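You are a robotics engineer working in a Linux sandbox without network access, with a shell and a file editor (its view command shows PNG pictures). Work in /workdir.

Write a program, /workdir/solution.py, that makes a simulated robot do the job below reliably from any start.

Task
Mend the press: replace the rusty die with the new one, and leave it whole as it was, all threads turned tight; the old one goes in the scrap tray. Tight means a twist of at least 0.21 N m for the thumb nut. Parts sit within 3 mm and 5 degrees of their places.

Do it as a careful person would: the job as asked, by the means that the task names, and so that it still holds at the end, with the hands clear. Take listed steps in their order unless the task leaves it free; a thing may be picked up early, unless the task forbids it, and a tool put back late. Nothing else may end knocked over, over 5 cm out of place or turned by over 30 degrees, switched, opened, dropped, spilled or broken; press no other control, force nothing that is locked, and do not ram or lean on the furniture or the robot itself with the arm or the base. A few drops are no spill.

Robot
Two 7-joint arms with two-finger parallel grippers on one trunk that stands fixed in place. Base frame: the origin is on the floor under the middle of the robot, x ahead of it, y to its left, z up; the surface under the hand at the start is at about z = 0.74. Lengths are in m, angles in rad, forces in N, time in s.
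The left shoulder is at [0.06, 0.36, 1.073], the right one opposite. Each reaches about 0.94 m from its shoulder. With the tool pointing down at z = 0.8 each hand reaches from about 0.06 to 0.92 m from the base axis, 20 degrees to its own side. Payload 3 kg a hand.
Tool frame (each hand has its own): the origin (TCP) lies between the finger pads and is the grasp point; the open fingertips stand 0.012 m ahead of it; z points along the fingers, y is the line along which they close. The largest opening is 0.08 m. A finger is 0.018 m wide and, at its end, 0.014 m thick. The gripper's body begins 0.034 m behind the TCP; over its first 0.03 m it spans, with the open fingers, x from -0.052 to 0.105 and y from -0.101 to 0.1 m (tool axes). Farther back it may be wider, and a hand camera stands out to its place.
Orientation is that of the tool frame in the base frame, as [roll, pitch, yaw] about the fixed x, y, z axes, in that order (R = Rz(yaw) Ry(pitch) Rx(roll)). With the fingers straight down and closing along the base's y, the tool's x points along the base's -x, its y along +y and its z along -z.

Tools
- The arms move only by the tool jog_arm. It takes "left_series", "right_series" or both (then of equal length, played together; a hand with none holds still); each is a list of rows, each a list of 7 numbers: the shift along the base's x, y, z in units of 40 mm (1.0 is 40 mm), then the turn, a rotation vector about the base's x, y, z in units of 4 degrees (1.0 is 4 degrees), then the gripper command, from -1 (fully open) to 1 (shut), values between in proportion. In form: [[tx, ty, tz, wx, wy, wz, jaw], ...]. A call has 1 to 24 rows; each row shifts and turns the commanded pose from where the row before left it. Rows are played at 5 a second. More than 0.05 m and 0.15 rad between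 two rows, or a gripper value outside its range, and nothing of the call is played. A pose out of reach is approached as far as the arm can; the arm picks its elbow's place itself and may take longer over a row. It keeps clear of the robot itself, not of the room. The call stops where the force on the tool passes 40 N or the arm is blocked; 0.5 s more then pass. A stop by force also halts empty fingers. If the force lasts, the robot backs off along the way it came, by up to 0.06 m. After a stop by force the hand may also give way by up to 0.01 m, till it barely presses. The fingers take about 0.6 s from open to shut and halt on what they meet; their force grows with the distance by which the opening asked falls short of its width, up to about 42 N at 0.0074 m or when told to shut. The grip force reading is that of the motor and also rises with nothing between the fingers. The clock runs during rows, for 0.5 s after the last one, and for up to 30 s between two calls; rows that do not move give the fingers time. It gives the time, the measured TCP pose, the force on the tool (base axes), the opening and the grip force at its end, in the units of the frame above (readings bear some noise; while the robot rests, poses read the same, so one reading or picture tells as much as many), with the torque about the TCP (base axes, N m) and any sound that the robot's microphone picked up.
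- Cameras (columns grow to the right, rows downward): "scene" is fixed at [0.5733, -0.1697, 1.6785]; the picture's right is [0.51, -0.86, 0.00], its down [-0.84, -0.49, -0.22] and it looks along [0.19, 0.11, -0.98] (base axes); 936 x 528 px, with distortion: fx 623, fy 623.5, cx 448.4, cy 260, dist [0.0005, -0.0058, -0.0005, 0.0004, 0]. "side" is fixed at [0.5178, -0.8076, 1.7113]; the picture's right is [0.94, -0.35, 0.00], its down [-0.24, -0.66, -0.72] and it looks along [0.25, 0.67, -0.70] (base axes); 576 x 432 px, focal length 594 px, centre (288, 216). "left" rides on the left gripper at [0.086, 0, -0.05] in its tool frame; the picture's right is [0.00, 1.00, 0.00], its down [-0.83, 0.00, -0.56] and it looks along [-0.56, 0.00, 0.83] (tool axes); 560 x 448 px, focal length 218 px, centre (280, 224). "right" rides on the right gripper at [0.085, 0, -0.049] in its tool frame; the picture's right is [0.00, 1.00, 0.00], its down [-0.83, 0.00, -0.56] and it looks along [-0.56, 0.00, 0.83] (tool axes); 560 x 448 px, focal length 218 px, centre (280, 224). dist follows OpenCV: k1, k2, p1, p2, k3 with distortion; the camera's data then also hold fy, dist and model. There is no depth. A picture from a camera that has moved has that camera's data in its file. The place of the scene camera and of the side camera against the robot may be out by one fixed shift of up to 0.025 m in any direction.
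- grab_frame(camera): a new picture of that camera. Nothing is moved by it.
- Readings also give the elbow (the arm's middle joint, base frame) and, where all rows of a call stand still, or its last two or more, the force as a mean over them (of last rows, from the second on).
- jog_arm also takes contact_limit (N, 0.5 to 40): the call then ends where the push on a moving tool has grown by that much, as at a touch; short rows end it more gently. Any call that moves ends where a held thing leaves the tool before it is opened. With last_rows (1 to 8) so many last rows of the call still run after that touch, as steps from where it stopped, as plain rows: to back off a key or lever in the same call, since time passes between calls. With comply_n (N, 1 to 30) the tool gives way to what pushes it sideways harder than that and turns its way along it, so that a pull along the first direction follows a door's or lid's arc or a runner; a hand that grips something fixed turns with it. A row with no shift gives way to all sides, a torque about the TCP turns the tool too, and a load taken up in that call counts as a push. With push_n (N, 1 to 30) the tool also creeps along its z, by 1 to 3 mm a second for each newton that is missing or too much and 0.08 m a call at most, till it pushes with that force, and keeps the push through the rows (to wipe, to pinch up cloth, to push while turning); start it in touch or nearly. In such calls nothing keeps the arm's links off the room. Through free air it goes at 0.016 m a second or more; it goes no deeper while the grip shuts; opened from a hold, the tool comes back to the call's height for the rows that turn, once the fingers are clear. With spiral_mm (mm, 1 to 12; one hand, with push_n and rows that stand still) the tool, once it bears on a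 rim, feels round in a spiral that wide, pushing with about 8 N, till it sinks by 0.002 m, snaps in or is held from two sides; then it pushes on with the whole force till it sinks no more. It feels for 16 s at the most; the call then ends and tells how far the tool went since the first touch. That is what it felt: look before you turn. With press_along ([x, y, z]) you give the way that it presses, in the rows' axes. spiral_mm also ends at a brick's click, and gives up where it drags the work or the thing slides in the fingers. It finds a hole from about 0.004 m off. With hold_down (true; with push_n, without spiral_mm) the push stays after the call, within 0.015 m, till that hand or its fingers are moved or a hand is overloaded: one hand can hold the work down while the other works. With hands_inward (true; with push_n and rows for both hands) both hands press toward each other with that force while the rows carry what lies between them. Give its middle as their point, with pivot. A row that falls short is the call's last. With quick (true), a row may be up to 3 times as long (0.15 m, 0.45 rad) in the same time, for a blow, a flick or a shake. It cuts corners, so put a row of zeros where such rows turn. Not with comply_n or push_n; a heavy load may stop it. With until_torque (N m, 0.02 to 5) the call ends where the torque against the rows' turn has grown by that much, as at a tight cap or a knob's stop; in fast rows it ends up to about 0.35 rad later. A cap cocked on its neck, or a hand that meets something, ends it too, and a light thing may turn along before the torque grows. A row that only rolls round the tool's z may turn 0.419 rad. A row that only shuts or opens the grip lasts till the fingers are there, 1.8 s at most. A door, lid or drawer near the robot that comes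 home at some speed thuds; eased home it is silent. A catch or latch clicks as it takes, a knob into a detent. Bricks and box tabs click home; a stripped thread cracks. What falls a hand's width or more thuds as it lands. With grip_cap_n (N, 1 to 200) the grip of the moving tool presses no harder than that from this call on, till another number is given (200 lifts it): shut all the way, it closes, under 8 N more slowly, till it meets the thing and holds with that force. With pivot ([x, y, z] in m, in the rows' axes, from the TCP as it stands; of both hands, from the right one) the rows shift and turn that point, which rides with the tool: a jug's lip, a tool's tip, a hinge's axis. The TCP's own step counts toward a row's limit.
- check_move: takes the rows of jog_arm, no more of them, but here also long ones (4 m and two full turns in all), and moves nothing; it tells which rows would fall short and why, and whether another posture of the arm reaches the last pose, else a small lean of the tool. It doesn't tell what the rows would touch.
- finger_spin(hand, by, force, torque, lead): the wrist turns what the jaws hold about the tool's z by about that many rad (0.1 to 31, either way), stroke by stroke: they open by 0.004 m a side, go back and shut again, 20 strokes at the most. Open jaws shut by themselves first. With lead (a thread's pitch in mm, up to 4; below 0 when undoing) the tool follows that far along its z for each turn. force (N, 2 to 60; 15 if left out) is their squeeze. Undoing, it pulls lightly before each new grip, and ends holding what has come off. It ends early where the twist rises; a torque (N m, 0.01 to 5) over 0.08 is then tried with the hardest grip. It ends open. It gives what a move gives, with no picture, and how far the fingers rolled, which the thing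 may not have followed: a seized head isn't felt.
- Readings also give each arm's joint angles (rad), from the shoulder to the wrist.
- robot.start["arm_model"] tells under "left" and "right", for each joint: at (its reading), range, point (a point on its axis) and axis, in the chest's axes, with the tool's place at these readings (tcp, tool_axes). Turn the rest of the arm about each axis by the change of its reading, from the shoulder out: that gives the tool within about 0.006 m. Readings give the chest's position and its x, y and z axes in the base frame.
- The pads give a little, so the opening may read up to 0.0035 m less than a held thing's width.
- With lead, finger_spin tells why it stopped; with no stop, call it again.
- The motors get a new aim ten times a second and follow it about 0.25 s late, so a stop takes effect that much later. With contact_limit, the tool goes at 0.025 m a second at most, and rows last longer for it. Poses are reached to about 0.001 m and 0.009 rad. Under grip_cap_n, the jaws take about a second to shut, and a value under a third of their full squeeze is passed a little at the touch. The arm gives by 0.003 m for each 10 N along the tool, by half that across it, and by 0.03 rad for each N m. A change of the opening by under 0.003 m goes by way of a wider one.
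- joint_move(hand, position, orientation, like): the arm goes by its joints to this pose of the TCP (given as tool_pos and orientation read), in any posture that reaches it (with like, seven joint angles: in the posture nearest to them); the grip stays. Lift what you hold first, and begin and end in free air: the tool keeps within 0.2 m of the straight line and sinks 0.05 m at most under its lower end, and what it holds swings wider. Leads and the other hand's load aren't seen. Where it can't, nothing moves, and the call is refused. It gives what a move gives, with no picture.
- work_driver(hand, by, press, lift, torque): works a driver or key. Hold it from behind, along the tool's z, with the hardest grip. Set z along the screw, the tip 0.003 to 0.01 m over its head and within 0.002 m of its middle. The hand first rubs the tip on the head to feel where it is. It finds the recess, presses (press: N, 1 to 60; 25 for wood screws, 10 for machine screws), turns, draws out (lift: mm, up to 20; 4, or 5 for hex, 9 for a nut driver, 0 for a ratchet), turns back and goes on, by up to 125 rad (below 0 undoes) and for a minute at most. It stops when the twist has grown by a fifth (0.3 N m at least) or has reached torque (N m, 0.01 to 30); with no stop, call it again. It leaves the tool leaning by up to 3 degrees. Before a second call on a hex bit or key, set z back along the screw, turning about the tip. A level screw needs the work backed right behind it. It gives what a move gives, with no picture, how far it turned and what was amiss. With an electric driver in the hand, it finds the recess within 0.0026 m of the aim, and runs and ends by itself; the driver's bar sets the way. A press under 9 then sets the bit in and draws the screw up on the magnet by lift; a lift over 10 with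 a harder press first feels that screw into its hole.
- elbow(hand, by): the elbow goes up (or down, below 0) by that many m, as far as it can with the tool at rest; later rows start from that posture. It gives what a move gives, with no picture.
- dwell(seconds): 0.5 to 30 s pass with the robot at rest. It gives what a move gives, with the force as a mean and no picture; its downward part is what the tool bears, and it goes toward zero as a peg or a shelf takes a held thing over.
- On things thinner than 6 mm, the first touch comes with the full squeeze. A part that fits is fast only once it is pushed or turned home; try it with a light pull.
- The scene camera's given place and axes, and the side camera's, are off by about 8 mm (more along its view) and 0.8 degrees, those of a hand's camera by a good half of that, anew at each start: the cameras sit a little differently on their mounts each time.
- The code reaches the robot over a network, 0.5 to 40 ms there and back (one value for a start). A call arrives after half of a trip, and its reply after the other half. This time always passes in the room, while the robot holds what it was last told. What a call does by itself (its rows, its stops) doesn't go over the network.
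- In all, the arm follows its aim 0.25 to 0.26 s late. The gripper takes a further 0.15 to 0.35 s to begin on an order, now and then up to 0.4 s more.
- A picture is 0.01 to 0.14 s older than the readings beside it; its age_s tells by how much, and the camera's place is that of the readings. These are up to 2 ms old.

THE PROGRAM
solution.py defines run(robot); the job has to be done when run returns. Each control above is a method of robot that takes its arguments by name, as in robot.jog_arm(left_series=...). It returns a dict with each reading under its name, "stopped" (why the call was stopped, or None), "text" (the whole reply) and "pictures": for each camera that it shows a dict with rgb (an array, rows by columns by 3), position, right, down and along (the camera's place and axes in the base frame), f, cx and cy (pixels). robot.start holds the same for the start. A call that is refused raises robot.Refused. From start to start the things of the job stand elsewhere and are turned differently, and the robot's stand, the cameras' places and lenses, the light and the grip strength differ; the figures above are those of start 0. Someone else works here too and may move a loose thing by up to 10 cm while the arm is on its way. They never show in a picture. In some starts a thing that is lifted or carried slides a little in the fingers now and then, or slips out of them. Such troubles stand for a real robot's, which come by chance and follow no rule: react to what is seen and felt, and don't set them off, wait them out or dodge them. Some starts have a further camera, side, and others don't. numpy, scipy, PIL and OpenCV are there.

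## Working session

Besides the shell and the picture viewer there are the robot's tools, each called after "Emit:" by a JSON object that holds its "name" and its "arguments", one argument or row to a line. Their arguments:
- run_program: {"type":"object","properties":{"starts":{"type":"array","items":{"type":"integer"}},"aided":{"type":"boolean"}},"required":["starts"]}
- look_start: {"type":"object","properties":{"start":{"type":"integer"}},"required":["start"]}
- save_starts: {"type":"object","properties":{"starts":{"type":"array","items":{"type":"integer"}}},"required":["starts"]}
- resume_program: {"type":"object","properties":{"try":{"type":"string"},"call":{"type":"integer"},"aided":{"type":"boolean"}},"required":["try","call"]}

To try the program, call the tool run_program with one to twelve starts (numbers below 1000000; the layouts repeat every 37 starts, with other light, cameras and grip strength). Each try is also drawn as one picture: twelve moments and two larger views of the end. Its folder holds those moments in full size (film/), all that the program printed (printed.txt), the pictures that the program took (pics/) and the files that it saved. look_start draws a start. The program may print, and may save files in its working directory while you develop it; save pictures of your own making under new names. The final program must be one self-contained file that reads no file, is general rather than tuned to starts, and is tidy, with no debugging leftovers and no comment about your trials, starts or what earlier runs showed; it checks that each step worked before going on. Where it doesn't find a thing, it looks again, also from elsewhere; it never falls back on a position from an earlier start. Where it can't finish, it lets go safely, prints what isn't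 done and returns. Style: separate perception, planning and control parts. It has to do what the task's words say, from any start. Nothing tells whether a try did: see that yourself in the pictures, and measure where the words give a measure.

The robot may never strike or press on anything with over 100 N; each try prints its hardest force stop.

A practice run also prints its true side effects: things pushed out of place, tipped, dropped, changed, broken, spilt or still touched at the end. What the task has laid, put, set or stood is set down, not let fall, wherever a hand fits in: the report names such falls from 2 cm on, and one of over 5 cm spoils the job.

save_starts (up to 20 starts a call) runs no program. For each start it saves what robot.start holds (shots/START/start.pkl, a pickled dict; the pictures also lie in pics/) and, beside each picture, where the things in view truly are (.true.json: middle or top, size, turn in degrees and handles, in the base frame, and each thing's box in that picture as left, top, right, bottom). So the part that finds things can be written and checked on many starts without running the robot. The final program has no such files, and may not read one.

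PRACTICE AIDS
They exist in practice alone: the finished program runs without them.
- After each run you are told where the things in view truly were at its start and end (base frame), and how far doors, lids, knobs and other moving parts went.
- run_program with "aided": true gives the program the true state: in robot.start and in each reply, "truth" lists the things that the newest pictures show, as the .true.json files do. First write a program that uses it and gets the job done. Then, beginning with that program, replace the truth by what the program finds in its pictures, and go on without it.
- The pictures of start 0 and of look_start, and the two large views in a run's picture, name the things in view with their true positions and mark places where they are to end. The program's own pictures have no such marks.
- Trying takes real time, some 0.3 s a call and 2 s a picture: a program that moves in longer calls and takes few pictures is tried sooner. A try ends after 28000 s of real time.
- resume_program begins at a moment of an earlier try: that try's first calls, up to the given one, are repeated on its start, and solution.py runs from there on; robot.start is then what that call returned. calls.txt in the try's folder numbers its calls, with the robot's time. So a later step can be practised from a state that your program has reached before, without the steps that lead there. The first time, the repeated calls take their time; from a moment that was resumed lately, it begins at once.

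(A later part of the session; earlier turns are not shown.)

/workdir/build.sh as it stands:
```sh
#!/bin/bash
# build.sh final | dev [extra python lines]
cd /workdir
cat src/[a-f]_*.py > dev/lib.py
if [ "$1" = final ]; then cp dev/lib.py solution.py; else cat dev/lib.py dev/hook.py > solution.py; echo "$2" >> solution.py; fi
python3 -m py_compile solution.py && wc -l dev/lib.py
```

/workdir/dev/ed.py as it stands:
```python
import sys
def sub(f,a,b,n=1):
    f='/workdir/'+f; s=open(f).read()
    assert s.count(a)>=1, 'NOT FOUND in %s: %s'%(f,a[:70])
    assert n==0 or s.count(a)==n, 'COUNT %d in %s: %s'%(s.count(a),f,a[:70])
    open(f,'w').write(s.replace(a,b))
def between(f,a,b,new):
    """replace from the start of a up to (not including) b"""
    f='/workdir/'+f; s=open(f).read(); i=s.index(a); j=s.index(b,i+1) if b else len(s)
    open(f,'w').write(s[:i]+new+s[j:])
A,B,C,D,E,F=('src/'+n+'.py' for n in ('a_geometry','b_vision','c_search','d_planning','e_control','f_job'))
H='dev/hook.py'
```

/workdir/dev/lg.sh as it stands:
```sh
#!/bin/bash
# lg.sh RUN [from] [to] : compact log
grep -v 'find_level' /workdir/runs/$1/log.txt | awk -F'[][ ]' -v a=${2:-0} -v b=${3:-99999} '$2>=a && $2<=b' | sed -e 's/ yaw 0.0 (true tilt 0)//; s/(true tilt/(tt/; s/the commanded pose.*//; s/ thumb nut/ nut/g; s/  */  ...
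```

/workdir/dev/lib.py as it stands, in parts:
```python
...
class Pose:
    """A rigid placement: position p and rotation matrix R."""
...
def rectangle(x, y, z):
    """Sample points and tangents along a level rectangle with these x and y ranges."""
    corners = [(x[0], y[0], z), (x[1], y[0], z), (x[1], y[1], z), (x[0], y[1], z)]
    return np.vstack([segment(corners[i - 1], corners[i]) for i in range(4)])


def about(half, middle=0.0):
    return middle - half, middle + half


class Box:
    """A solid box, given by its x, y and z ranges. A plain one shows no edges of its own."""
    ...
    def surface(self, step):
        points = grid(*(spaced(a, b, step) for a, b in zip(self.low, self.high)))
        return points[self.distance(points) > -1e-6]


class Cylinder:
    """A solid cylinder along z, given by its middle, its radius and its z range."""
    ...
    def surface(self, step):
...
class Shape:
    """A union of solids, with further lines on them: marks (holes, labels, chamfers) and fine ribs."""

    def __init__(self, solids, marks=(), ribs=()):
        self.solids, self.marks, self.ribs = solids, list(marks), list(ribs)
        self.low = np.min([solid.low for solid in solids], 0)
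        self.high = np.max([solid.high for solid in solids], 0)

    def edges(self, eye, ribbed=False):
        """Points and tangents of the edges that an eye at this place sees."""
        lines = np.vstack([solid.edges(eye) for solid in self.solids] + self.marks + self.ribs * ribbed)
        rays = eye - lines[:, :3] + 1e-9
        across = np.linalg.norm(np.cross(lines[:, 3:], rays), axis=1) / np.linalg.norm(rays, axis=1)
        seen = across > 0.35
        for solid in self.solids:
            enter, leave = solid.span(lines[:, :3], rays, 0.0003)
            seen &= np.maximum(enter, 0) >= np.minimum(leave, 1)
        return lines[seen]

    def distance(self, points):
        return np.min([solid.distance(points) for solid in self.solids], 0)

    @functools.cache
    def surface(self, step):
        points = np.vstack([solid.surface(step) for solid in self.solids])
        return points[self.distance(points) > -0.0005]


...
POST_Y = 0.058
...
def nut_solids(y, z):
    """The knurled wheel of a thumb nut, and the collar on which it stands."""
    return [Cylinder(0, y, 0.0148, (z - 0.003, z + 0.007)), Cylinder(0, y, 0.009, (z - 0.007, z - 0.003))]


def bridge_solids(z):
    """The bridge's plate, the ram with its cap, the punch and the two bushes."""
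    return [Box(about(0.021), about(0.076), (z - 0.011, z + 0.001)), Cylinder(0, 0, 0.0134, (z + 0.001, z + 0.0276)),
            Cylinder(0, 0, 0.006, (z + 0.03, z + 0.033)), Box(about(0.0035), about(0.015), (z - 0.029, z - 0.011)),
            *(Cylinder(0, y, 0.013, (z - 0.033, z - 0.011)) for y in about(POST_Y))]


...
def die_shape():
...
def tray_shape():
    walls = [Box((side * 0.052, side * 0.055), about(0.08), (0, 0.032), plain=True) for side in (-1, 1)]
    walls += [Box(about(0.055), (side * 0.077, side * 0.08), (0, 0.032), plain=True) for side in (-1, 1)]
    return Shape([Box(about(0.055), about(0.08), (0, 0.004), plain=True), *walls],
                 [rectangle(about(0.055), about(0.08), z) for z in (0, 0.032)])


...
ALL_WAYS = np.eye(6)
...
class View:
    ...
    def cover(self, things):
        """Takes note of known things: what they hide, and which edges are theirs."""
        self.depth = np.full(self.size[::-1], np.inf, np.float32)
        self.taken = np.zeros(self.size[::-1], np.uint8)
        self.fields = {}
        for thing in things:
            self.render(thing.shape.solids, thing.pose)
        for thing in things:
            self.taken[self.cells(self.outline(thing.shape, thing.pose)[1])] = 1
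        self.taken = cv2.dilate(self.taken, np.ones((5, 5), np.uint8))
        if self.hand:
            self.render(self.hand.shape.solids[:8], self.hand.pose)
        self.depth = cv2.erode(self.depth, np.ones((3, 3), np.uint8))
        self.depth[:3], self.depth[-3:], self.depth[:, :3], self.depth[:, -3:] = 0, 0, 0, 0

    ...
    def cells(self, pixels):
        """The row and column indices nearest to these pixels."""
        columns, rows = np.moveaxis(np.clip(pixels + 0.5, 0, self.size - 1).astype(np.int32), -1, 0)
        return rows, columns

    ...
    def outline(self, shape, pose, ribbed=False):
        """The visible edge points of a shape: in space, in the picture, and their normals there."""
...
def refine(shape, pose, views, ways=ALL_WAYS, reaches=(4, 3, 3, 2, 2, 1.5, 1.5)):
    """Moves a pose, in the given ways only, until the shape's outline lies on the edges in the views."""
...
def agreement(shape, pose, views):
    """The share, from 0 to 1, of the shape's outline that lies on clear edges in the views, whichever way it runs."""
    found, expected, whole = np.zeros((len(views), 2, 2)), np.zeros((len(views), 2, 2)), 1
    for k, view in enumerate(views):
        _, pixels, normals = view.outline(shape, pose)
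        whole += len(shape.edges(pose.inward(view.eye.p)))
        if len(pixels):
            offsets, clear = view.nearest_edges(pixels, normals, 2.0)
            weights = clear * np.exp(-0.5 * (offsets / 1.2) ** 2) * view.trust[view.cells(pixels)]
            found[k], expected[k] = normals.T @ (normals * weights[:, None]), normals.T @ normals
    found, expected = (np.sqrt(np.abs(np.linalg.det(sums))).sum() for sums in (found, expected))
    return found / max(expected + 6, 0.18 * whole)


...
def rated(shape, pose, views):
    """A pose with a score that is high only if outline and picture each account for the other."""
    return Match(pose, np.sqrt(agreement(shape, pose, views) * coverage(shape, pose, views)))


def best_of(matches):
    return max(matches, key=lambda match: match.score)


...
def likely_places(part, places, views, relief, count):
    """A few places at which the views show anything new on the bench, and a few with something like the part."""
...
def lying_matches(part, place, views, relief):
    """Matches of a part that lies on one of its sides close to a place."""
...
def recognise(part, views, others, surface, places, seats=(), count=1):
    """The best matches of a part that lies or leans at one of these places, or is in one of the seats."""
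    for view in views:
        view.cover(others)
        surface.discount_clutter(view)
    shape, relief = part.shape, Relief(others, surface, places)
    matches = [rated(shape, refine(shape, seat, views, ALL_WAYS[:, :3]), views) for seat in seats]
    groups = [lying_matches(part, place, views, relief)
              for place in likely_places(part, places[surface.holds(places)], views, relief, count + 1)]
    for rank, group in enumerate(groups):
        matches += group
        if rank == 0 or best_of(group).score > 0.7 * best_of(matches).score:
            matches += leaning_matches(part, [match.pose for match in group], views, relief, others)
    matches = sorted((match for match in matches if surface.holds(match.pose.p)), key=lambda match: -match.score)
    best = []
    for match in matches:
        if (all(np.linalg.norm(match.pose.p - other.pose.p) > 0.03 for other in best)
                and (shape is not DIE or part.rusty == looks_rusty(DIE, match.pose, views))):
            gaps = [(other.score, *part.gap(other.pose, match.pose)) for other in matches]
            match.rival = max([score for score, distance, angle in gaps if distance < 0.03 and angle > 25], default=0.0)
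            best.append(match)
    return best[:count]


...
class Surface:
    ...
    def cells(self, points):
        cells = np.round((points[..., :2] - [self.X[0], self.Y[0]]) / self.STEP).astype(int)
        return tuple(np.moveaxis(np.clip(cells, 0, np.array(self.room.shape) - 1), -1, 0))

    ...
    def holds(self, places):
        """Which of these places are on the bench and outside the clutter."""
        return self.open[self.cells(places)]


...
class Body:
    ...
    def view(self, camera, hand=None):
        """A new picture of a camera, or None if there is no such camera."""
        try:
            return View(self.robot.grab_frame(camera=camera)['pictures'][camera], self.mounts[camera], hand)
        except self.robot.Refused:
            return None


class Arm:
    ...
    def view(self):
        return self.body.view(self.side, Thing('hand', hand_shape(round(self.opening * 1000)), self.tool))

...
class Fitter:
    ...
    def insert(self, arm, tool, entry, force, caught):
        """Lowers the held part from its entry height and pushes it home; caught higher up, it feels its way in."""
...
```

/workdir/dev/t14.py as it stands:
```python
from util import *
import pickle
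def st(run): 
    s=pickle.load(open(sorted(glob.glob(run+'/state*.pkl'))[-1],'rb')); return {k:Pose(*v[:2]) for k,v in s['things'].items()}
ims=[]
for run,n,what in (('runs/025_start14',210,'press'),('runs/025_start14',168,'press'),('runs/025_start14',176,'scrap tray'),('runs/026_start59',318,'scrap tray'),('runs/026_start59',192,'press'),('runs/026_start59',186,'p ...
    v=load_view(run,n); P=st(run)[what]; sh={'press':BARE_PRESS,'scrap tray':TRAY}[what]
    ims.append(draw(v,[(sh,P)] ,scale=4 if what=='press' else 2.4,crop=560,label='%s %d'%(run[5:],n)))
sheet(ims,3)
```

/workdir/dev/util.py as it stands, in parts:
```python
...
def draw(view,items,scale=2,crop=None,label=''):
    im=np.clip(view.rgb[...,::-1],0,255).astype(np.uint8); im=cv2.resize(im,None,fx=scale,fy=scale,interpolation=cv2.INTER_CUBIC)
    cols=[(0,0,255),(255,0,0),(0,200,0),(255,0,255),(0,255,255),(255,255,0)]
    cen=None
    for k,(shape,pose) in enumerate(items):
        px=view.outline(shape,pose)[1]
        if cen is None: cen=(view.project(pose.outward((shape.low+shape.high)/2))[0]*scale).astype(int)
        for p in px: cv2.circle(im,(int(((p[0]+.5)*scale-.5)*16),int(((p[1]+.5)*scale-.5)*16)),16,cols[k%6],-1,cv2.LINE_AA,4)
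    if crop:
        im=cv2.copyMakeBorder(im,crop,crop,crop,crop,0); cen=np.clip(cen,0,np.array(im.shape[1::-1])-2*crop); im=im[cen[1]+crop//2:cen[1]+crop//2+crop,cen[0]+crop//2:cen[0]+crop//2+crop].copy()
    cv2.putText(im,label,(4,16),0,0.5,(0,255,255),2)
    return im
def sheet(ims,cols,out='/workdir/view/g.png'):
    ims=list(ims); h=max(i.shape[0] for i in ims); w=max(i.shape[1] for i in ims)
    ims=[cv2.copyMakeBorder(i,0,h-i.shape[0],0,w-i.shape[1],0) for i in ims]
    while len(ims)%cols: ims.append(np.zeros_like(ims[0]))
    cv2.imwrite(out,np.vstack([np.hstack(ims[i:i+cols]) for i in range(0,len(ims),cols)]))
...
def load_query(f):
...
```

View /workdir/view/g.png

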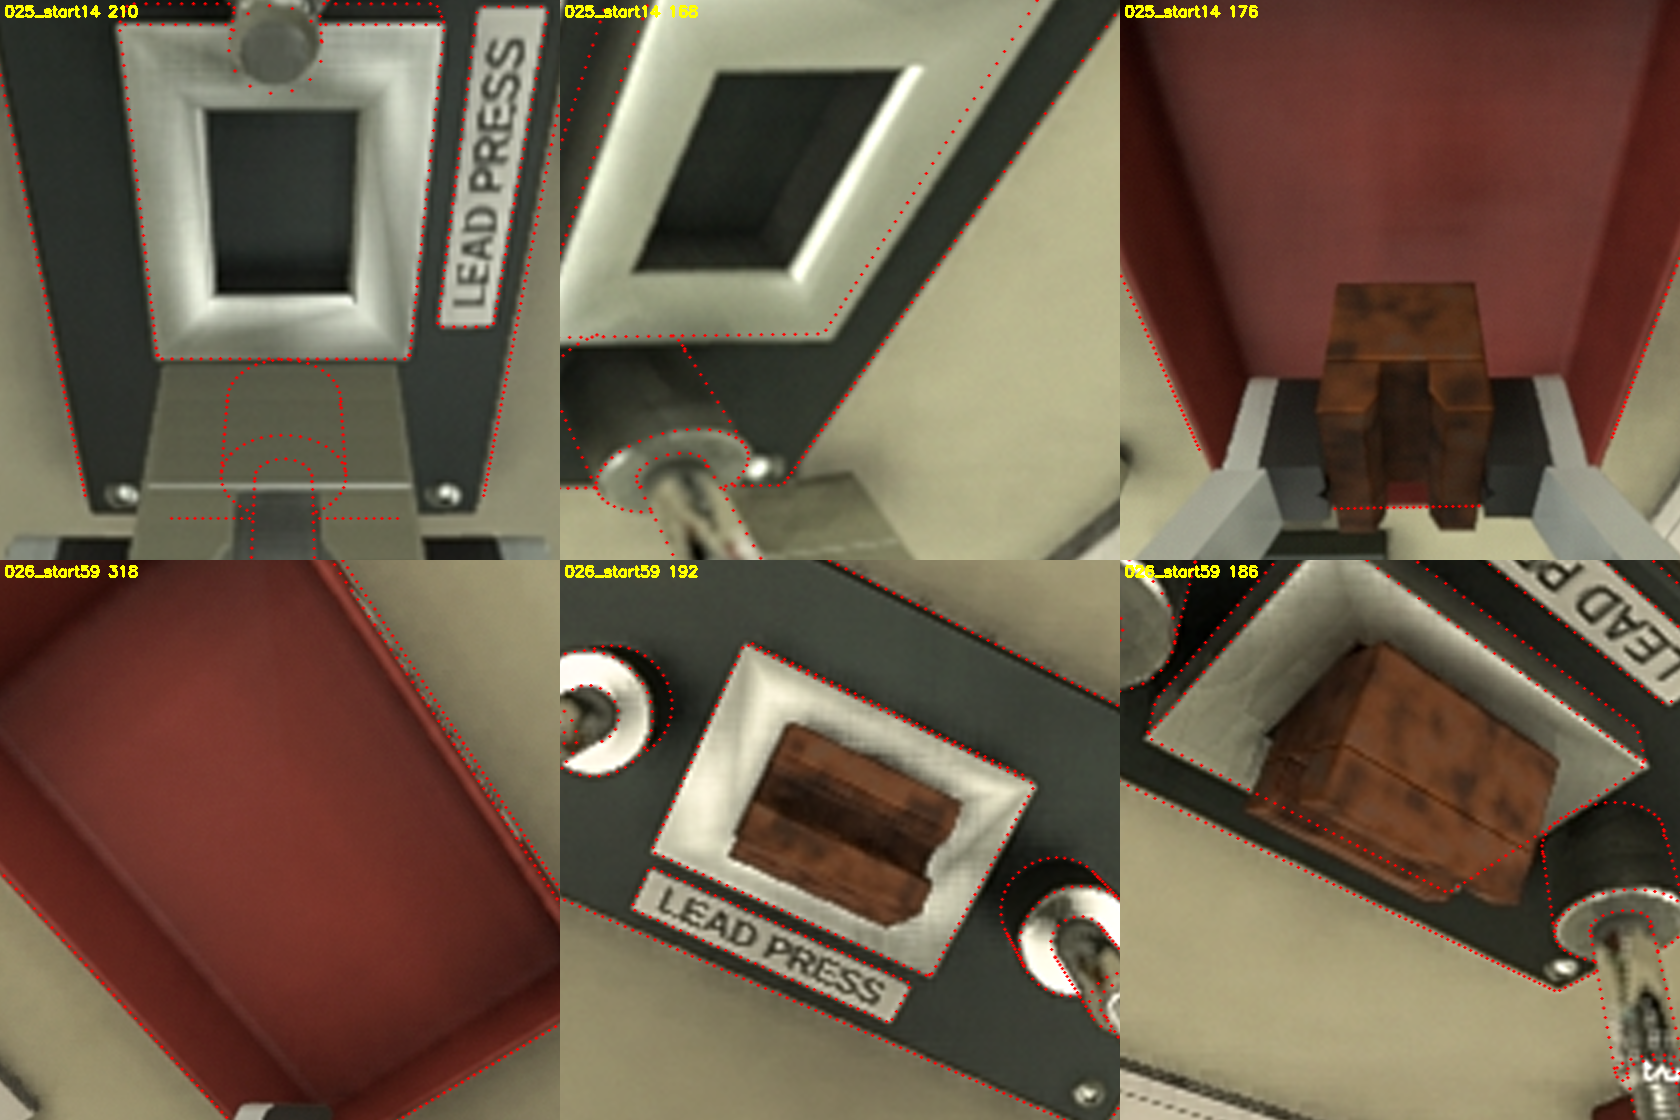

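```bash
cd /workdir && cat > /tmp/e1.py <<'EOF'
import sys; sys.path.insert(0,'/workdir/dev')
from ed import *
between(A,'def press_shape(assembled):','def die_shape():','''def frame_solids(outer, inner, z):
    """Four plain walls between an outer and an inner rectangle, each given by its half sizes."""
    return [wall for side in (-1, 1) for wall in (
        Box((side * inner[0], side * outer[0]), about(outer[1]), z, plain=True),
        Box(about(outer[0]), (side * inner[1], side * outer[1]), z, plain=True))]


def press_shape(assembled):
    """The fixed part of the press, alone or with its bridge, nuts and die in place."""
    solids = [Box(about(0.05), about(0.1), (0, 0.012)), *frame_solids((0.026, 0.036), (0.015, 0.022), (0.012, 0.0215))]
    marks = [rectangle((-0.045, -0.033), about(0.0355), 0.012), Box(about(0.026), about(0.036), (0.012, 0.0215)).lines]
    for y in about(POST_Y):
        solids += [Cylinder(0, y, 0.013, (0.012, 0.034)), Cylinder(0, y, 0.006, (0.034, 0.064)),
                   Cylinder(0, y, 0.004, (0.064, 0.0845)), *nut_solids(y, 0.075) * assembled]
    if assembled:
        return Shape(solids + [Box(about(0.013), about(0.02), (0.0215, 0.039)), *bridge_solids(0.067)], marks)
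    return Shape(solids, marks + [rectangle(about(0.0135), about(0.0205), 0.02)])


''')
between(A,'def tray_shape():','@functools.cache\ndef hand_shape','''def tray_shape():
    floor, walls = Box(about(0.055), about(0.08), (0, 0.004), plain=True), (0.055, 0.08)
    return Shape([floor, *frame_solids(walls, (0.052, 0.077), (0, 0.032))],
                 [rectangle(about(0.055), about(0.08), z) for z in (0, 0.032)],
                 [Box(about(0.0518), about(0.0768), (0.004, 0.032)).lines])


''')
EOF
python3 /tmp/e1.py && ./build.sh final && sed -i 's/px=view.outline(shape,pose)\[1\]/px=view.outline(shape,pose,True)[1]/' dev/util.py && python3 dev/t14.py
```

```text
2010 dev/lib.py
```

View /workdir/view/g.png

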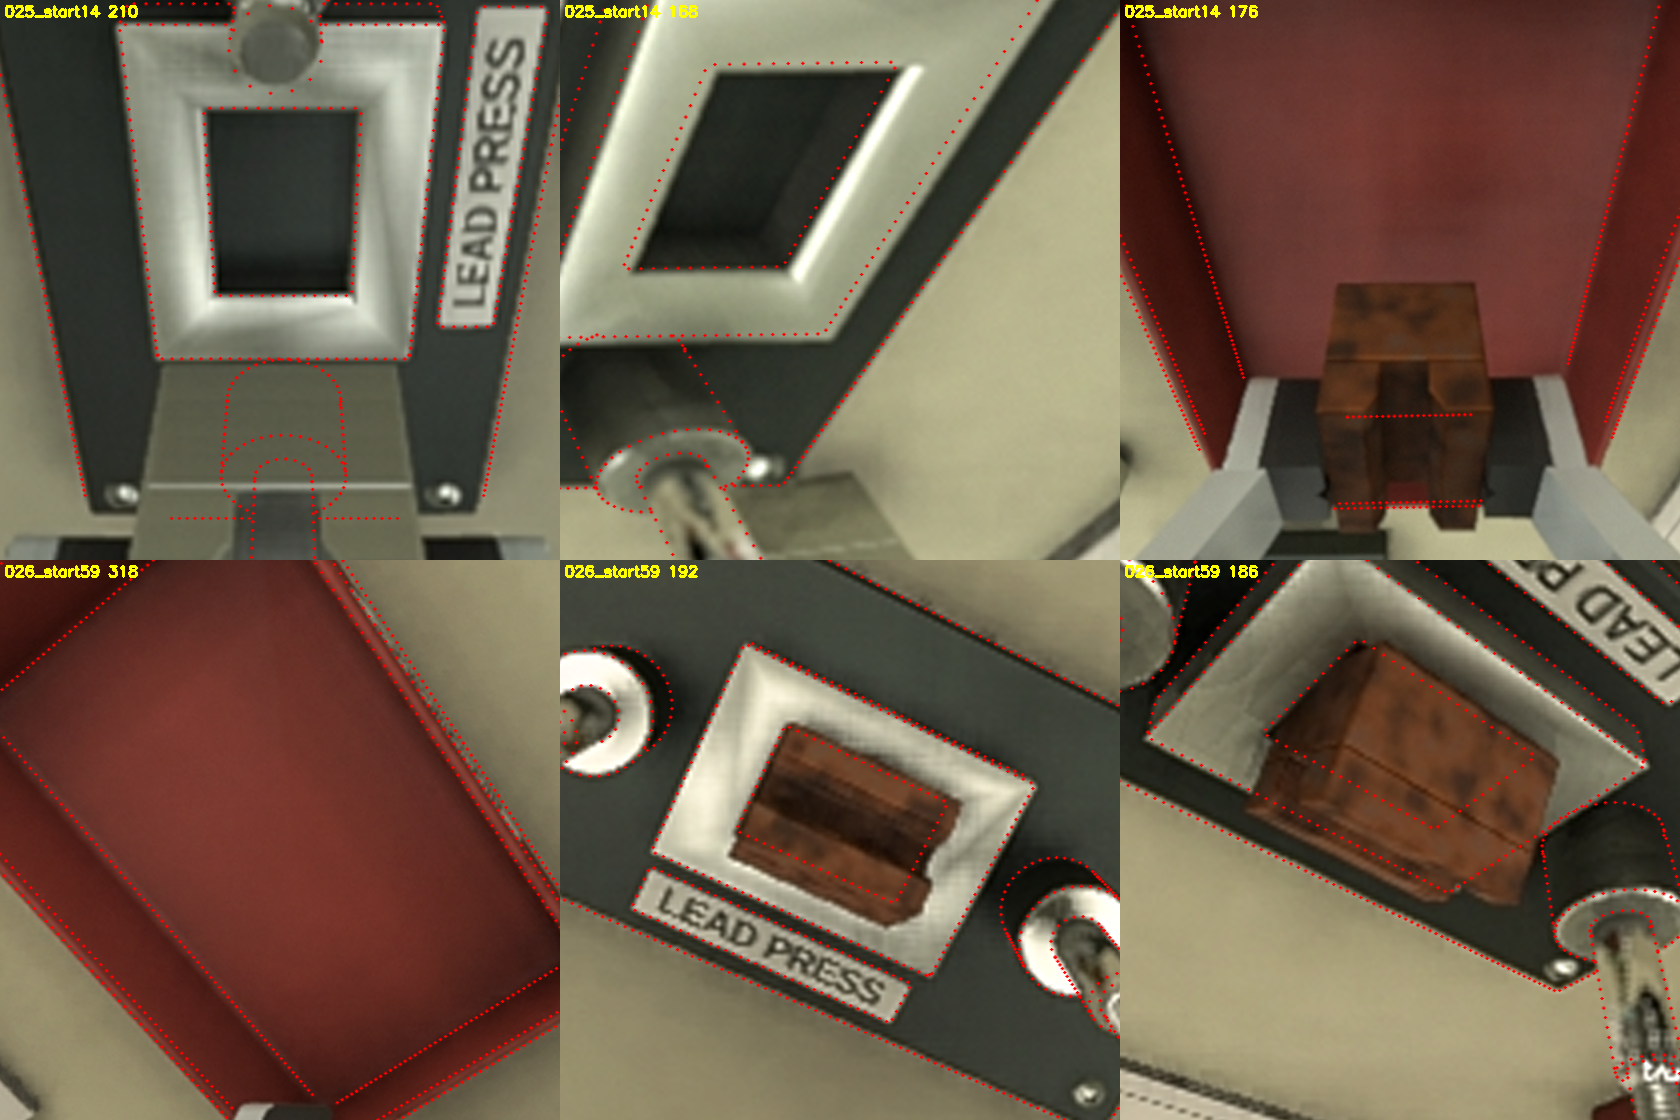

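```bash
cd /workdir && cat > /tmp/e2.py <<'EOF'
import sys; sys.path.insert(0,'/workdir/dev')
from ed import *
sub(B,"self.outline(thing.shape, thing.pose)[1])] = 1","self.outline(thing.shape, thing.pose, ribbed=True)[1])] = 1")
sub(B,'''            weights = clear * np.exp(-0.5 * (offsets / 1.2) ** 2) * view.trust[view.cells(pixels)]
            found[k], expected[k] = normals.T @ (normals * weights[:, None]), normals.T @ normals
''','''            weights = clear * np.exp(-0.5 * (offsets / 1.2) ** 2) * view.trust[view.cells(pixels)]
            telling = normals * (1 - 0.7 * view.taken[view.cells(pixels)])[:, None]
            found[k], expected[k] = telling.T @ (normals * weights[:, None]), telling.T @ normals
''')
sub(A,"with further lines on them: marks (holes, labels, chamfers) and fine ribs.","with further lines on them: marks (holes, labels, chamfers) and faint ones (ribs, folds).")
EOF
python3 /tmp/e2.py && ./build.sh final && OMP_NUM_THREADS=1 python3 dev/evalq.py runs/026_start59/q0[123]*rec.pkl
```

```text
2011 dev/lib.py
026/59/q0152_rec             bridge    2 0.72/0.19 err [ 0.3 -0.2  0.4] tilt 0/0  17.0s 
026/59/q0176_rec             rusty die 2 0.30/0.28 err [-6.8 -7.1  5. ] tilt 0/30  5.7s BAD
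026/59/q0182_rec             rusty die 3 0.51/0.40 err [ 0.1 -0.5  0.3] tilt 29/30  7.4s 
026/59/q0192_rec             rusty die 5 0.51/0.40 err [ 0.2 -0.2  0.1] tilt 30/30  11.0s 
026/59/q0202_rec             rusty die 3 0.34/0.33 err [ 24.5 192.8 -12.5] tilt 0/30 [0.14] 20.2s BAD
026/59/q0206_rec             rusty die 2 0.50/0.42 err [ 0.1 -0.6 -0. ] tilt 30/30  6.7s 
026/59/q0212_rec             rusty die 3 0.30/0.00 err [ 2.6 -0.4 -5.2] tilt 0/30  7.2s BAD
026/59/q0223_rec             rusty die 5 0.50/0.37 err [ 0.2 -0.3 -0.1] tilt 30/30  11.7s 
026/59/q0228_rec             rusty die 2 0.39/0.38 err [ 32.6 212.  -11.3] tilt 165/30  7.6s BAD
026/59/q0234_rec             rusty die 3 0.15/0.00 err [ 1.4 -2.5  3.8] tilt 0/30  9.3s BAD
026/59/q0242_rec             rusty die 3 0.34/0.32 err [ 23.8 194.7 -13. ] tilt 90/30 [0.17] 20.2s BAD
026/59/q0246_rec             rusty die 2 0.50/0.42 err [ 0.3 -0.4 -0.1] tilt 30/30  6.1s 
026/59/q0252_rec             rusty die 3 0.30/0.00 err [ 2.6 -0.3 -5.2] tilt 0/30  6.8s BAD
026/59/q0263_rec             rusty die 5 0.51/0.38 err [ 0.3 -0.3  0.1] tilt 30/30  9.9s 
026/59/q0268_rec             rusty die 2 0.02/0.00 err [  0.9 -29.9  -3.2] tilt 0/30  6.4s BAD
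026/59/q0276_rec             rusty die 3 0.13/0.11 err [ 72.5 347.8 -12.5] tilt 180/30  19.3s BAD
026/59/q0280_rec             rusty die 2 0.30/0.00 err [ 2.2 -0.7 -5.1] tilt 0/30  5.6s BAD
026/59/q0286_rec             rusty die 3 0.51/0.43 err [-0.2 -0.4  0.1] tilt 30/30  9.0s 
026/59/q0296_rec             rusty die 5 0.50/0.40 err [ 0.3 -0.3  0.1] tilt 30/30  12.4s 
026/59/q0302_rec             rusty die 2 0.32/0.32 err [ 32.5 342.4  -6. ] tilt 71/30  5.2s BAD
026/59/q0308_rec             rusty die 3 0.24/0.22 err [ 41.8 341.2  -9.6] tilt 87/30  9.0s BAD
026/59/q0318_rec             rusty die 5 0.16/0.13 err [ 69.2 340.8  -7.5] tilt 85/30  14.6s BAD
026/59/q0323_rec             new die   2 0.63/0.39 err [-0.1 -0.4  0.5] tilt 0/0  6.0s 
026/59/q0367_rec             new die   2 0.44/0.32 err [ 0.6  0.5 -0.9] tilt 26/37  4.8s BAD
026/59/q0373_rec             new die   3 0.59/0.40 err [ 0.2 -0.6  0.7] tilt 37/37  6.5s 
```

```bash
cd /workdir && cat > /tmp/e3.py <<'EOF'
import sys; sys.path.insert(0,'/workdir/dev')
from ed import *
sub(C,'''    matches = [rated(shape, refine(shape, seat, views, ALL_WAYS[:, :3]), views) for seat in seats]
    groups = [lying_matches(part, place, views, relief)
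              for place in likely_places(part, places[surface.holds(places)], views, relief, count + 1)]
    for rank, group in enumerate(groups):
        matches += group
        if rank == 0 or best_of(group).score > 0.7 * best_of(matches).score:
''','''    groups = [lying_matches(part, place, views, relief)
              for place in likely_places(part, places[surface.holds(places)], views, relief, count + 1)]
    if seats:
        groups.append([rated(shape, refine(shape, seat, views, ALL_WAYS[:, :3]), views) for seat in seats])
    matches = [match for group in groups for match in group]
    for rank, group in enumerate(groups):
        if rank == 0 or best_of(group).score > 0.7 * best_of(matches).score:
''')
EOF
python3 /tmp/e3.py && ./build.sh final && cat dev/t9.py; cat > dev/t15.py <<'EOF'
from util import *
ims=[]
for f in sys.argv[1:]:
    q=load_query(f); part=q['part']; vs=q['views']
    r=recognise(part,vs,q['others'],q['surface'],q['places'].astype(float),[Pose(*s) for s in q['seats']],1)
    for v in vs[:3]:
        ims.append(draw(v,[(part.shape,r[0].pose)]+[(t.shape,t.pose) for t in q['others'] if t.name=='scrap tray'],scale=3,crop=400,label='%s %.2f'%(f[-13:-8],r[0].score)))
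sheet(ims,4)
EOF
OMP_NUM_THREADS=1 python3 dev/t15.py runs/026_start59/q0{228,302,176,212}_rec.pkl
```

```text
2012 dev/lib.py
from util import *
ims=[]
for f in sys.argv[1:]:
    q=load_query(f); part=q['part']; vs=q['views']
    r=recognise(part,vs,q['others'],q['surface'],q['places'].astype(float),[Pose(*s) for s in q['seats']],q['count'])
    print(f,[(round(float(m.score),2),round(m.pose.tilt),m.pose.p.round(3)) for m in r],[len(v.outline(part.shape,r[0].pose)[0]) for v in vs],agreement(part.shape,r[0].pose,vs),coverage(part.shape,r[0].pose,vs))
    for v in (vs*2)[:3]: ims.append(draw(v,[(part.shape,r[0].pose)],3,400,label=f[9:]))
sheet(ims,6)
```

View /workdir/view/g.png

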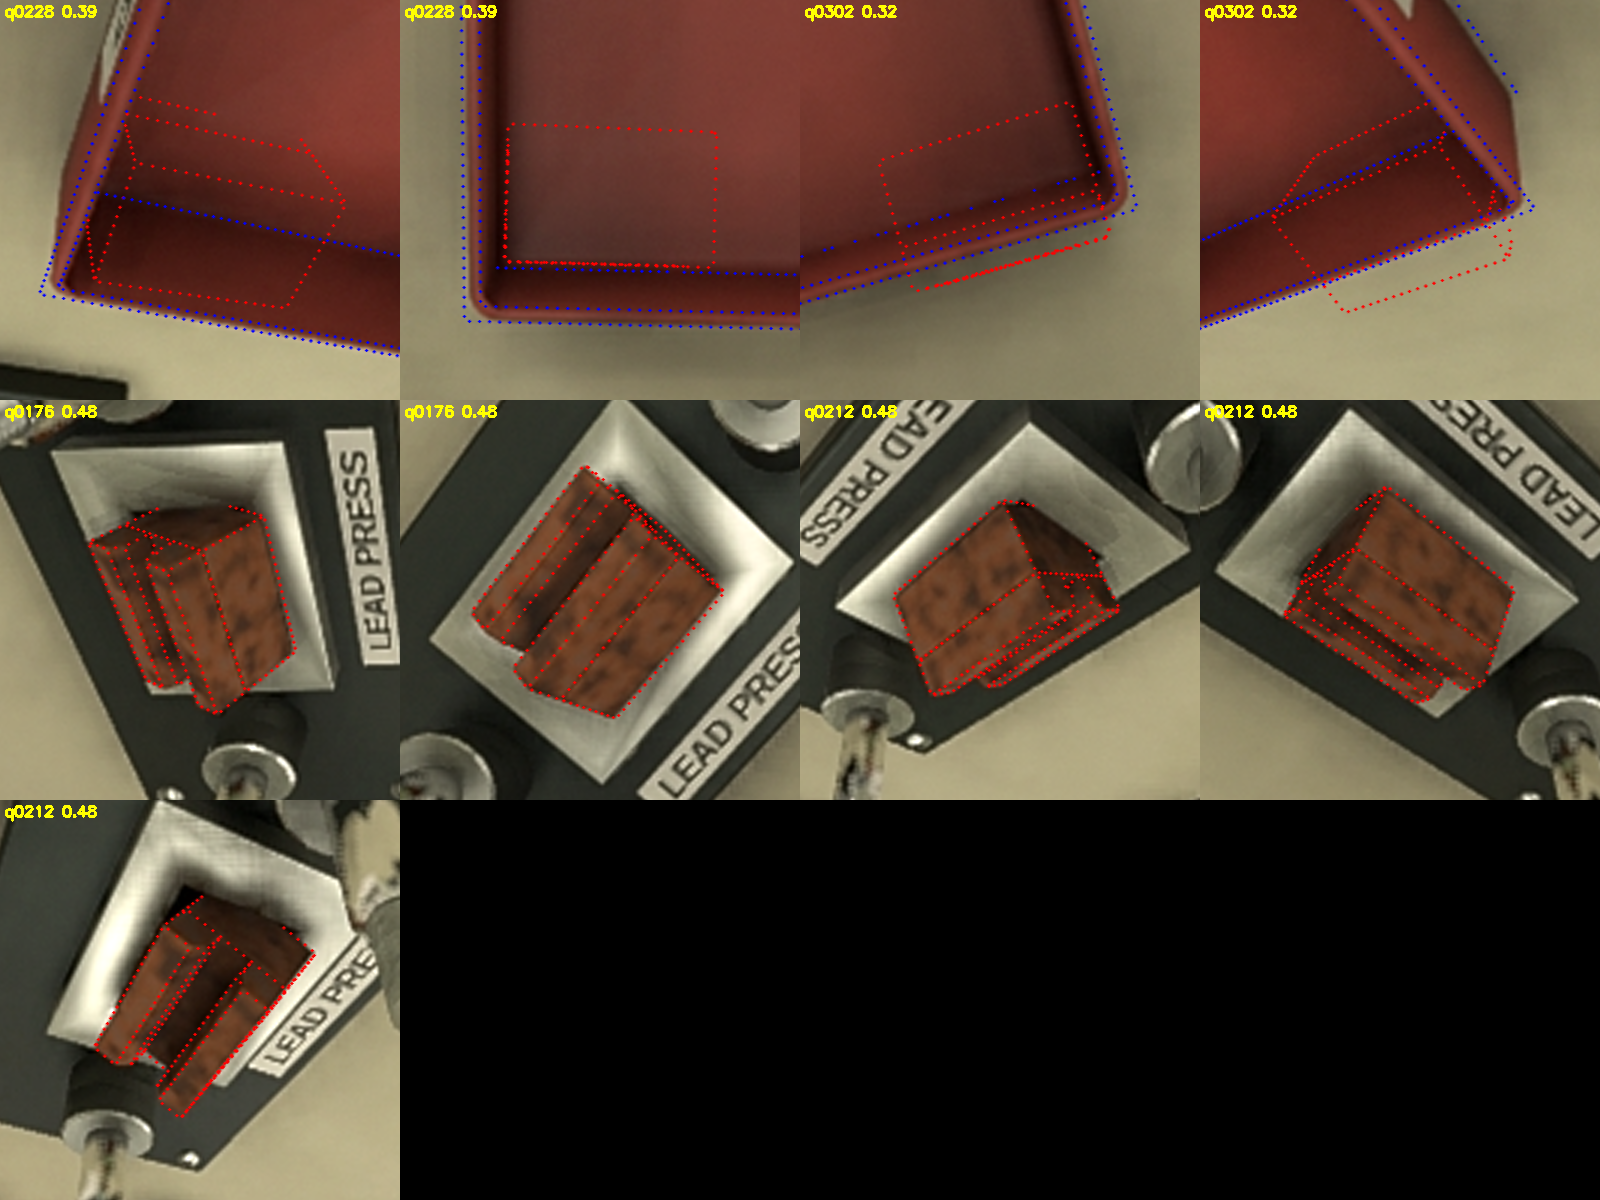

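```bash
cd /workdir && ls runs/02[3-6]*/q*rec.pkl | wc -l; ls runs/02[3-6]*/q*confirm.pkl | wc -l; ls runs/02[3-6]*/q*held.pkl | wc -l; du -sh runs; df -h . | tail -1
mkdir -p ev; (OMP_NUM_THREADS=1 python3 dev/evalq.py runs/02[56]*/q*confirm.pkl > ev/new_conf.txt; cp dev/lib.py /tmp/lib_new.py; cp dev/final_v1.py dev/lib.py; OMP_NUM_THREADS=1 python3 dev/evalq.py runs/02[56]*/q*confirm.pkl > ev/old_conf.txt; cp /tmp/lib_new.py dev/lib.py); paste <(cut -c1-46 ev/old_conf.txt) <(cut -c41-100 ev/new_conf.txt) | awk '{k=$0; sub(/^[^ ]+ +/,"",k); n=substr(k,1,9); match($0,/1 0\.[0-9]+/); o=substr($0,RSTART+2,4); split($0,a,"\t"); nw=substr(a[2],2,4); s[n]+=o; t[n]+=nw; c[n]++; if (nw<0.42 || o-nw>0.04) print} END{for(n in c) print n,c[n],s[n]/c[n],t[n]/c[n]}' | head -60
```

```text
283
364
324
1.6G	runs
/dev/vda        252G  3.2G   78G   4% /
025/27/q0212_confirm         rusty die 1 0.22/	 0.22/0.00 err [-9.5  2.1  4.8] tilt 50/90  0.0s BAD
026/17/q0287_confirm         thumb nut 1 0.11/	 0.11/0.00 err [6.4 4.4 0.2] tilt 0/0  0.0s BAD
026/33/q0326_confirm         thumb nut 1 0.00/	 0.00/0.00 err [-64.8 -13.6   0.6] tilt 0/0  0.0s BAD
026/34/q0218_confirm         rusty die 1 0.23/	 0.23/0.00 err [8.7 2.8 4.7] tilt 35/0  0.0s BAD
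026/63/q0382_confirm         thumb nut 1 0.00/	 0.00/0.00 err [-60.2 223.1 -68.2] tilt 0/0  0.0s BAD
026/65/q0221_confirm         new die   1 0.40/	 0.40/0.00 err [-0.8  1.  -0.3] tilt 90/90  0.0s 
026/65/q0268_confirm         thumb nut 1 0.00/	 0.00/0.00 err [-90.7 -24.7  -0.3] tilt 0/0  0.0s BAD
thumb nut 193 0.566891 0.565181
new die   76 0.608947 0.607105
rusty die 46 0.532391 0.533696
bridge    49 0.690816 0.694082
```

```bash
cd /workdir && (OMP_NUM_THREADS=1 nohup python3 dev/evalq.py $(ls runs/02[56]*/q*rec.pkl | grep -v start59) > ev/new_rec.txt 2>&1 &) ; sleep 3; dev/lg.sh 026_start42 255 420 | cut -c1-170 | head -50
```

```text
[263 498s] find_held bridge 0.56 d [0. -0.3 -0.1] ang 0.0 [0.7698 -0.0634 0.8677] yaw 0.1 tilt 0.4 ERR [-0.2 0.6 0.7] yaw 0.1 (tt 0) 
[270 508s] confirm bridge 0.72 gap 0.5 mm 0.0 deg [0.7676 -0.0658 0.8073] yaw 0.0 tilt 0.0 ERR [-0.4 0.2 0.3]
[270 508s] ===== fasten ['right nut'] real 554
[270 508s] best_any_grasp right nut right w 0.030 att [2. -15. 7.] room 0.0195 spare 0.142 (1.6s)
[272 512s] confirm right nut 0.61 gap 0.2 mm 0.0 deg [0.7497 -0.2723 0.7473] yaw -0.0 tilt 180.0 ERR [-0.3 -0.3 0.3] yaw 0.0 (tt 180)
[277 519s] placing right nut [0.7198 -0.2771 0.7622] att [48. 15. -73.] tilt 115 
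[279 523s] find_held right nut 0.55 d [-0. -0.6 -1.4] ang 0.0 [0.7181 -0.271 0.7873] yaw -103.1 tilt 115.3 ERR [0.1 0. 1.3] yaw 0.0 (tt 115) 
[287 532s] recognise right nut [285, 287] 0.57/0.36 [0.716 -0.2539 0.7473] yaw -141.8 tilt 180.0 ERR [-1. 0.1 0.3] yaw 0.0 (tt 180) (3.2s)
[287 532s] best_any_grasp right nut right w 0.030 att [6. -14. 22.] room 0.0280 spare 0.171 (1.6s)
[289 538s] confirm right nut 0.58 gap 0.2 mm 0.0 deg [0.7162 -0.2541 0.7473] yaw -0.0 tilt 180.0 ERR [-0.8 -0.1 0.3] yaw 0.0 (tt 180)
[293 544s] placing right nut [0.7112 -0.2657 0.7626] att [42. 27. -58.] tilt 115 
[295 548s] find_held right nut 0.57 d [-0.5 -0.6 -1. ] ang 0.0 [0.7081 -0.26 0.7867] yaw -72.5 tilt 114.9 ERR [0.1 -0. 0.7] yaw 0.0 (tt 115) 
[303 557s] recognise right nut [301, 303] 0.57/0.37 [0.7058 -0.2469 0.7473] yaw -130.3 tilt 180.0 ERR [-0.2 0.1 0.3] yaw 0.0 (tt 180) (5.0s)
[303 557s] best_any_grasp right nut right w 0.030 att [6. -14. 22.] room 0.0280 spare 0.179 (2.3s)
[305 564s] confirm right nut 0.56 gap 0.2 mm 0.0 deg [0.7057 -0.2466 0.7473] yaw -0.0 tilt 180.0 ERR [-0.3 0.4 0.3] yaw 0.0 (tt 180)
[311 571s] placing right nut [0.7113 -0.2559 0.7619] att [43. 26. -58.] tilt 115 
[313 575s] find_held right nut 0.57 d [-1. -0.7 -0.8] ang 0.0 [0.7063 -0.2515 0.7864] yaw -73.6 tilt 114.8 ERR [-0.7 -0.5 0.4] yaw 0.0 (tt 115) 
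[321 584s] recognise right nut [319, 321] 0.57/0.34 [0.6935 -0.2308 0.7473] yaw -163.2 tilt 180.0 ERR [-0.5 0.2 0.3] yaw 0.0 (tt 180) (4.1s)
[321 584s] best_any_grasp right nut right w 0.030 att [6. -14. 22.] room 0.0280 spare 0.188 (1.2s)
[323 590s] confirm right nut 0.59 gap 0.4 mm 0.0 deg [0.6938 -0.231 0.7473] yaw -0.0 tilt 180.0 ERR [-0.2 -0. 0.3] yaw 0.0 (tt 180)
[327 596s] placing right nut [0.7013 -0.2359 0.7619] att [43. 26. -58.] tilt 115 
[329 600s] find_held right nut 0.56 d [-0.6 -0.8 -1.1] ang 0.0 [0.6979 -0.2296 0.7877] yaw -72.9 tilt 114.6 ERR [-0.1 -0.6 0.7] yaw 0.0 (tt 115) 
[337 608s] recognise right nut [335, 337] 0.58/0.38 [0.6894 -0.2192 0.7473] yaw -144.4 tilt 180.0 ERR [-0.6 -0.2 0.3] yaw 0.0 (tt 180) (5.7s)
[337 608s] best_any_grasp right nut right w 0.030 att [6. -14. 22.] room 0.0280 spare 0.190 (4.0s)
[339 616s] confirm right nut 0.60 gap 0.2 mm 0.0 deg [0.6894 -0.2194 0.7473] yaw -0.0 tilt 180.0 ERR [-0.6 -0.4 0.3] yaw 0.0 (tt 180)
[344 622s] placing right nut [0.7014 -0.236 0.7614] att [42. 26. -58.] tilt 115 
[346 626s] find_held right nut 0.58 d [-1.1 -0.3 -1. ] ang 0.0 [0.6982 -0.2313 0.7869] yaw -73.1 tilt 115.4 ERR [0.2 -0.3 0.9] yaw 0.0 (tt 115) 
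[350 631s] PRINT Trouble: the right nut does not come to stand upright.
[355 636s] recognise right nut [353, 355] 0.57/0.35 [0.6894 -0.2229 0.7473] yaw -124.7 tilt 180.0 ERR [-0.6 0.1 0.3] yaw 0.0 (tt 180) (3.4s)
[355 636s] best_any_grasp right nut right w 0.030 att [6. -14. 22.] room 0.0280 spare 0.191 (1.2s)
[357 643s] confirm right nut 0.59 gap 0.4 mm 0.0 deg [0.6897 -0.2231 0.7473] yaw -0.0 tilt 180.0 ERR [-0.3 -0.1 0.3] yaw 0.0 (tt 180)
[364 650s] placing right nut [0.701 -0.2354 0.7622] att [42. 27. -58.] tilt 115 
[366 654s] find_held right nut 0.59 d [-0.6 -0.3 -1. ] ang 0.0 [0.6979 -0.2307 0.7871] yaw -73.0 tilt 115.3 ERR [-0.1 -0.7 0.1] yaw 0.0 (tt 115) 
[374 663s] recognise right nut [372, 374] 0.56/0.36 [0.6876 -0.2197 0.7473] yaw -143.9 tilt 180.0 ERR [-0.4 -0.7 0.3] yaw 0.0 (tt 180) (5.0s)
[374 663s] best_any_grasp right nut right w 0.030 att [6. -14. 22.] room 0.0280 spare 0.192 (3.1s)
[376 670s] confirm right nut 0.60 gap 0.2 mm 0.0 deg [0.6874 -0.2196 0.7473] yaw -0.0 tilt 180.0 ERR [-0.6 -0.6 0.3] yaw 0.0 (tt 180)
[383 678s] placing right nut [0.7013 -0.2358 0.7625] att [42. 27. -58.] tilt 115 
[385 682s] find_held right nut 0.58 d [-0.4 -0.7 -1.2] ang 0.0 [0.6972 -0.2318 0.7886] yaw -72.7 tilt 115.1 ERR [0.2 -0.8 1.6] yaw 0.0 (tt 115) 
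[393 691s] recognise right nut [391, 393] 0.59/0.35 [0.6898 -0.2212 0.7473] yaw -144.7 tilt 180.0 ERR [-0.2 -0.2 0.3] yaw 0.0 (tt 180) (3.3s)
[393 691s] best_any_grasp right nut right w 0.030 att [6. -14. 22.] room 0.0280 spare 0.190 (1.3s)
[395 698s] confirm right nut 0.57 gap 0.1 mm 0.0 deg [0.6898 -0.2212 0.7473] yaw -0.0 tilt 180.0 ERR [-0.2 -0.2 0.3] yaw 0.0 (tt 180)
[401 705s] placing right nut [0.7013 -0.2358 0.7622] att [42. 27. -58.] tilt 115 
[403 709s] find_held right nut 0.57 d [-0.4 -0.5 -1.1] ang 0.0 [0.6974 -0.2311 0.7869] yaw -72.9 tilt 115.1 ERR [0.4 -0.1 0.9] yaw 0.0 (tt 115) 
[411 718s] recognise right nut [409, 411] 0.58/0.37 [0.6838 -0.2123 0.7473] yaw -129.6 tilt 180.0 ERR [-0.2 -0.3 0.3] yaw 0.0 (tt 180) (3.0s)
[411 718s] best_any_grasp right nut right w 0.030 att [6. -14. 22.] room 0.0280 spare 0.194 (1.7s)
[413 725s] confirm right nut 0.58 gap 0.4 mm 0.0 deg [0.6838 -0.2127 0.7473] yaw -0.0 tilt 180.0 ERR [-0.2 -0.7 0.3] yaw 0.0 (tt 180)
[420 733s] placing right nut [0.701 -0.2355 0.7625] att [43. 26. -58.] tilt 115 
```

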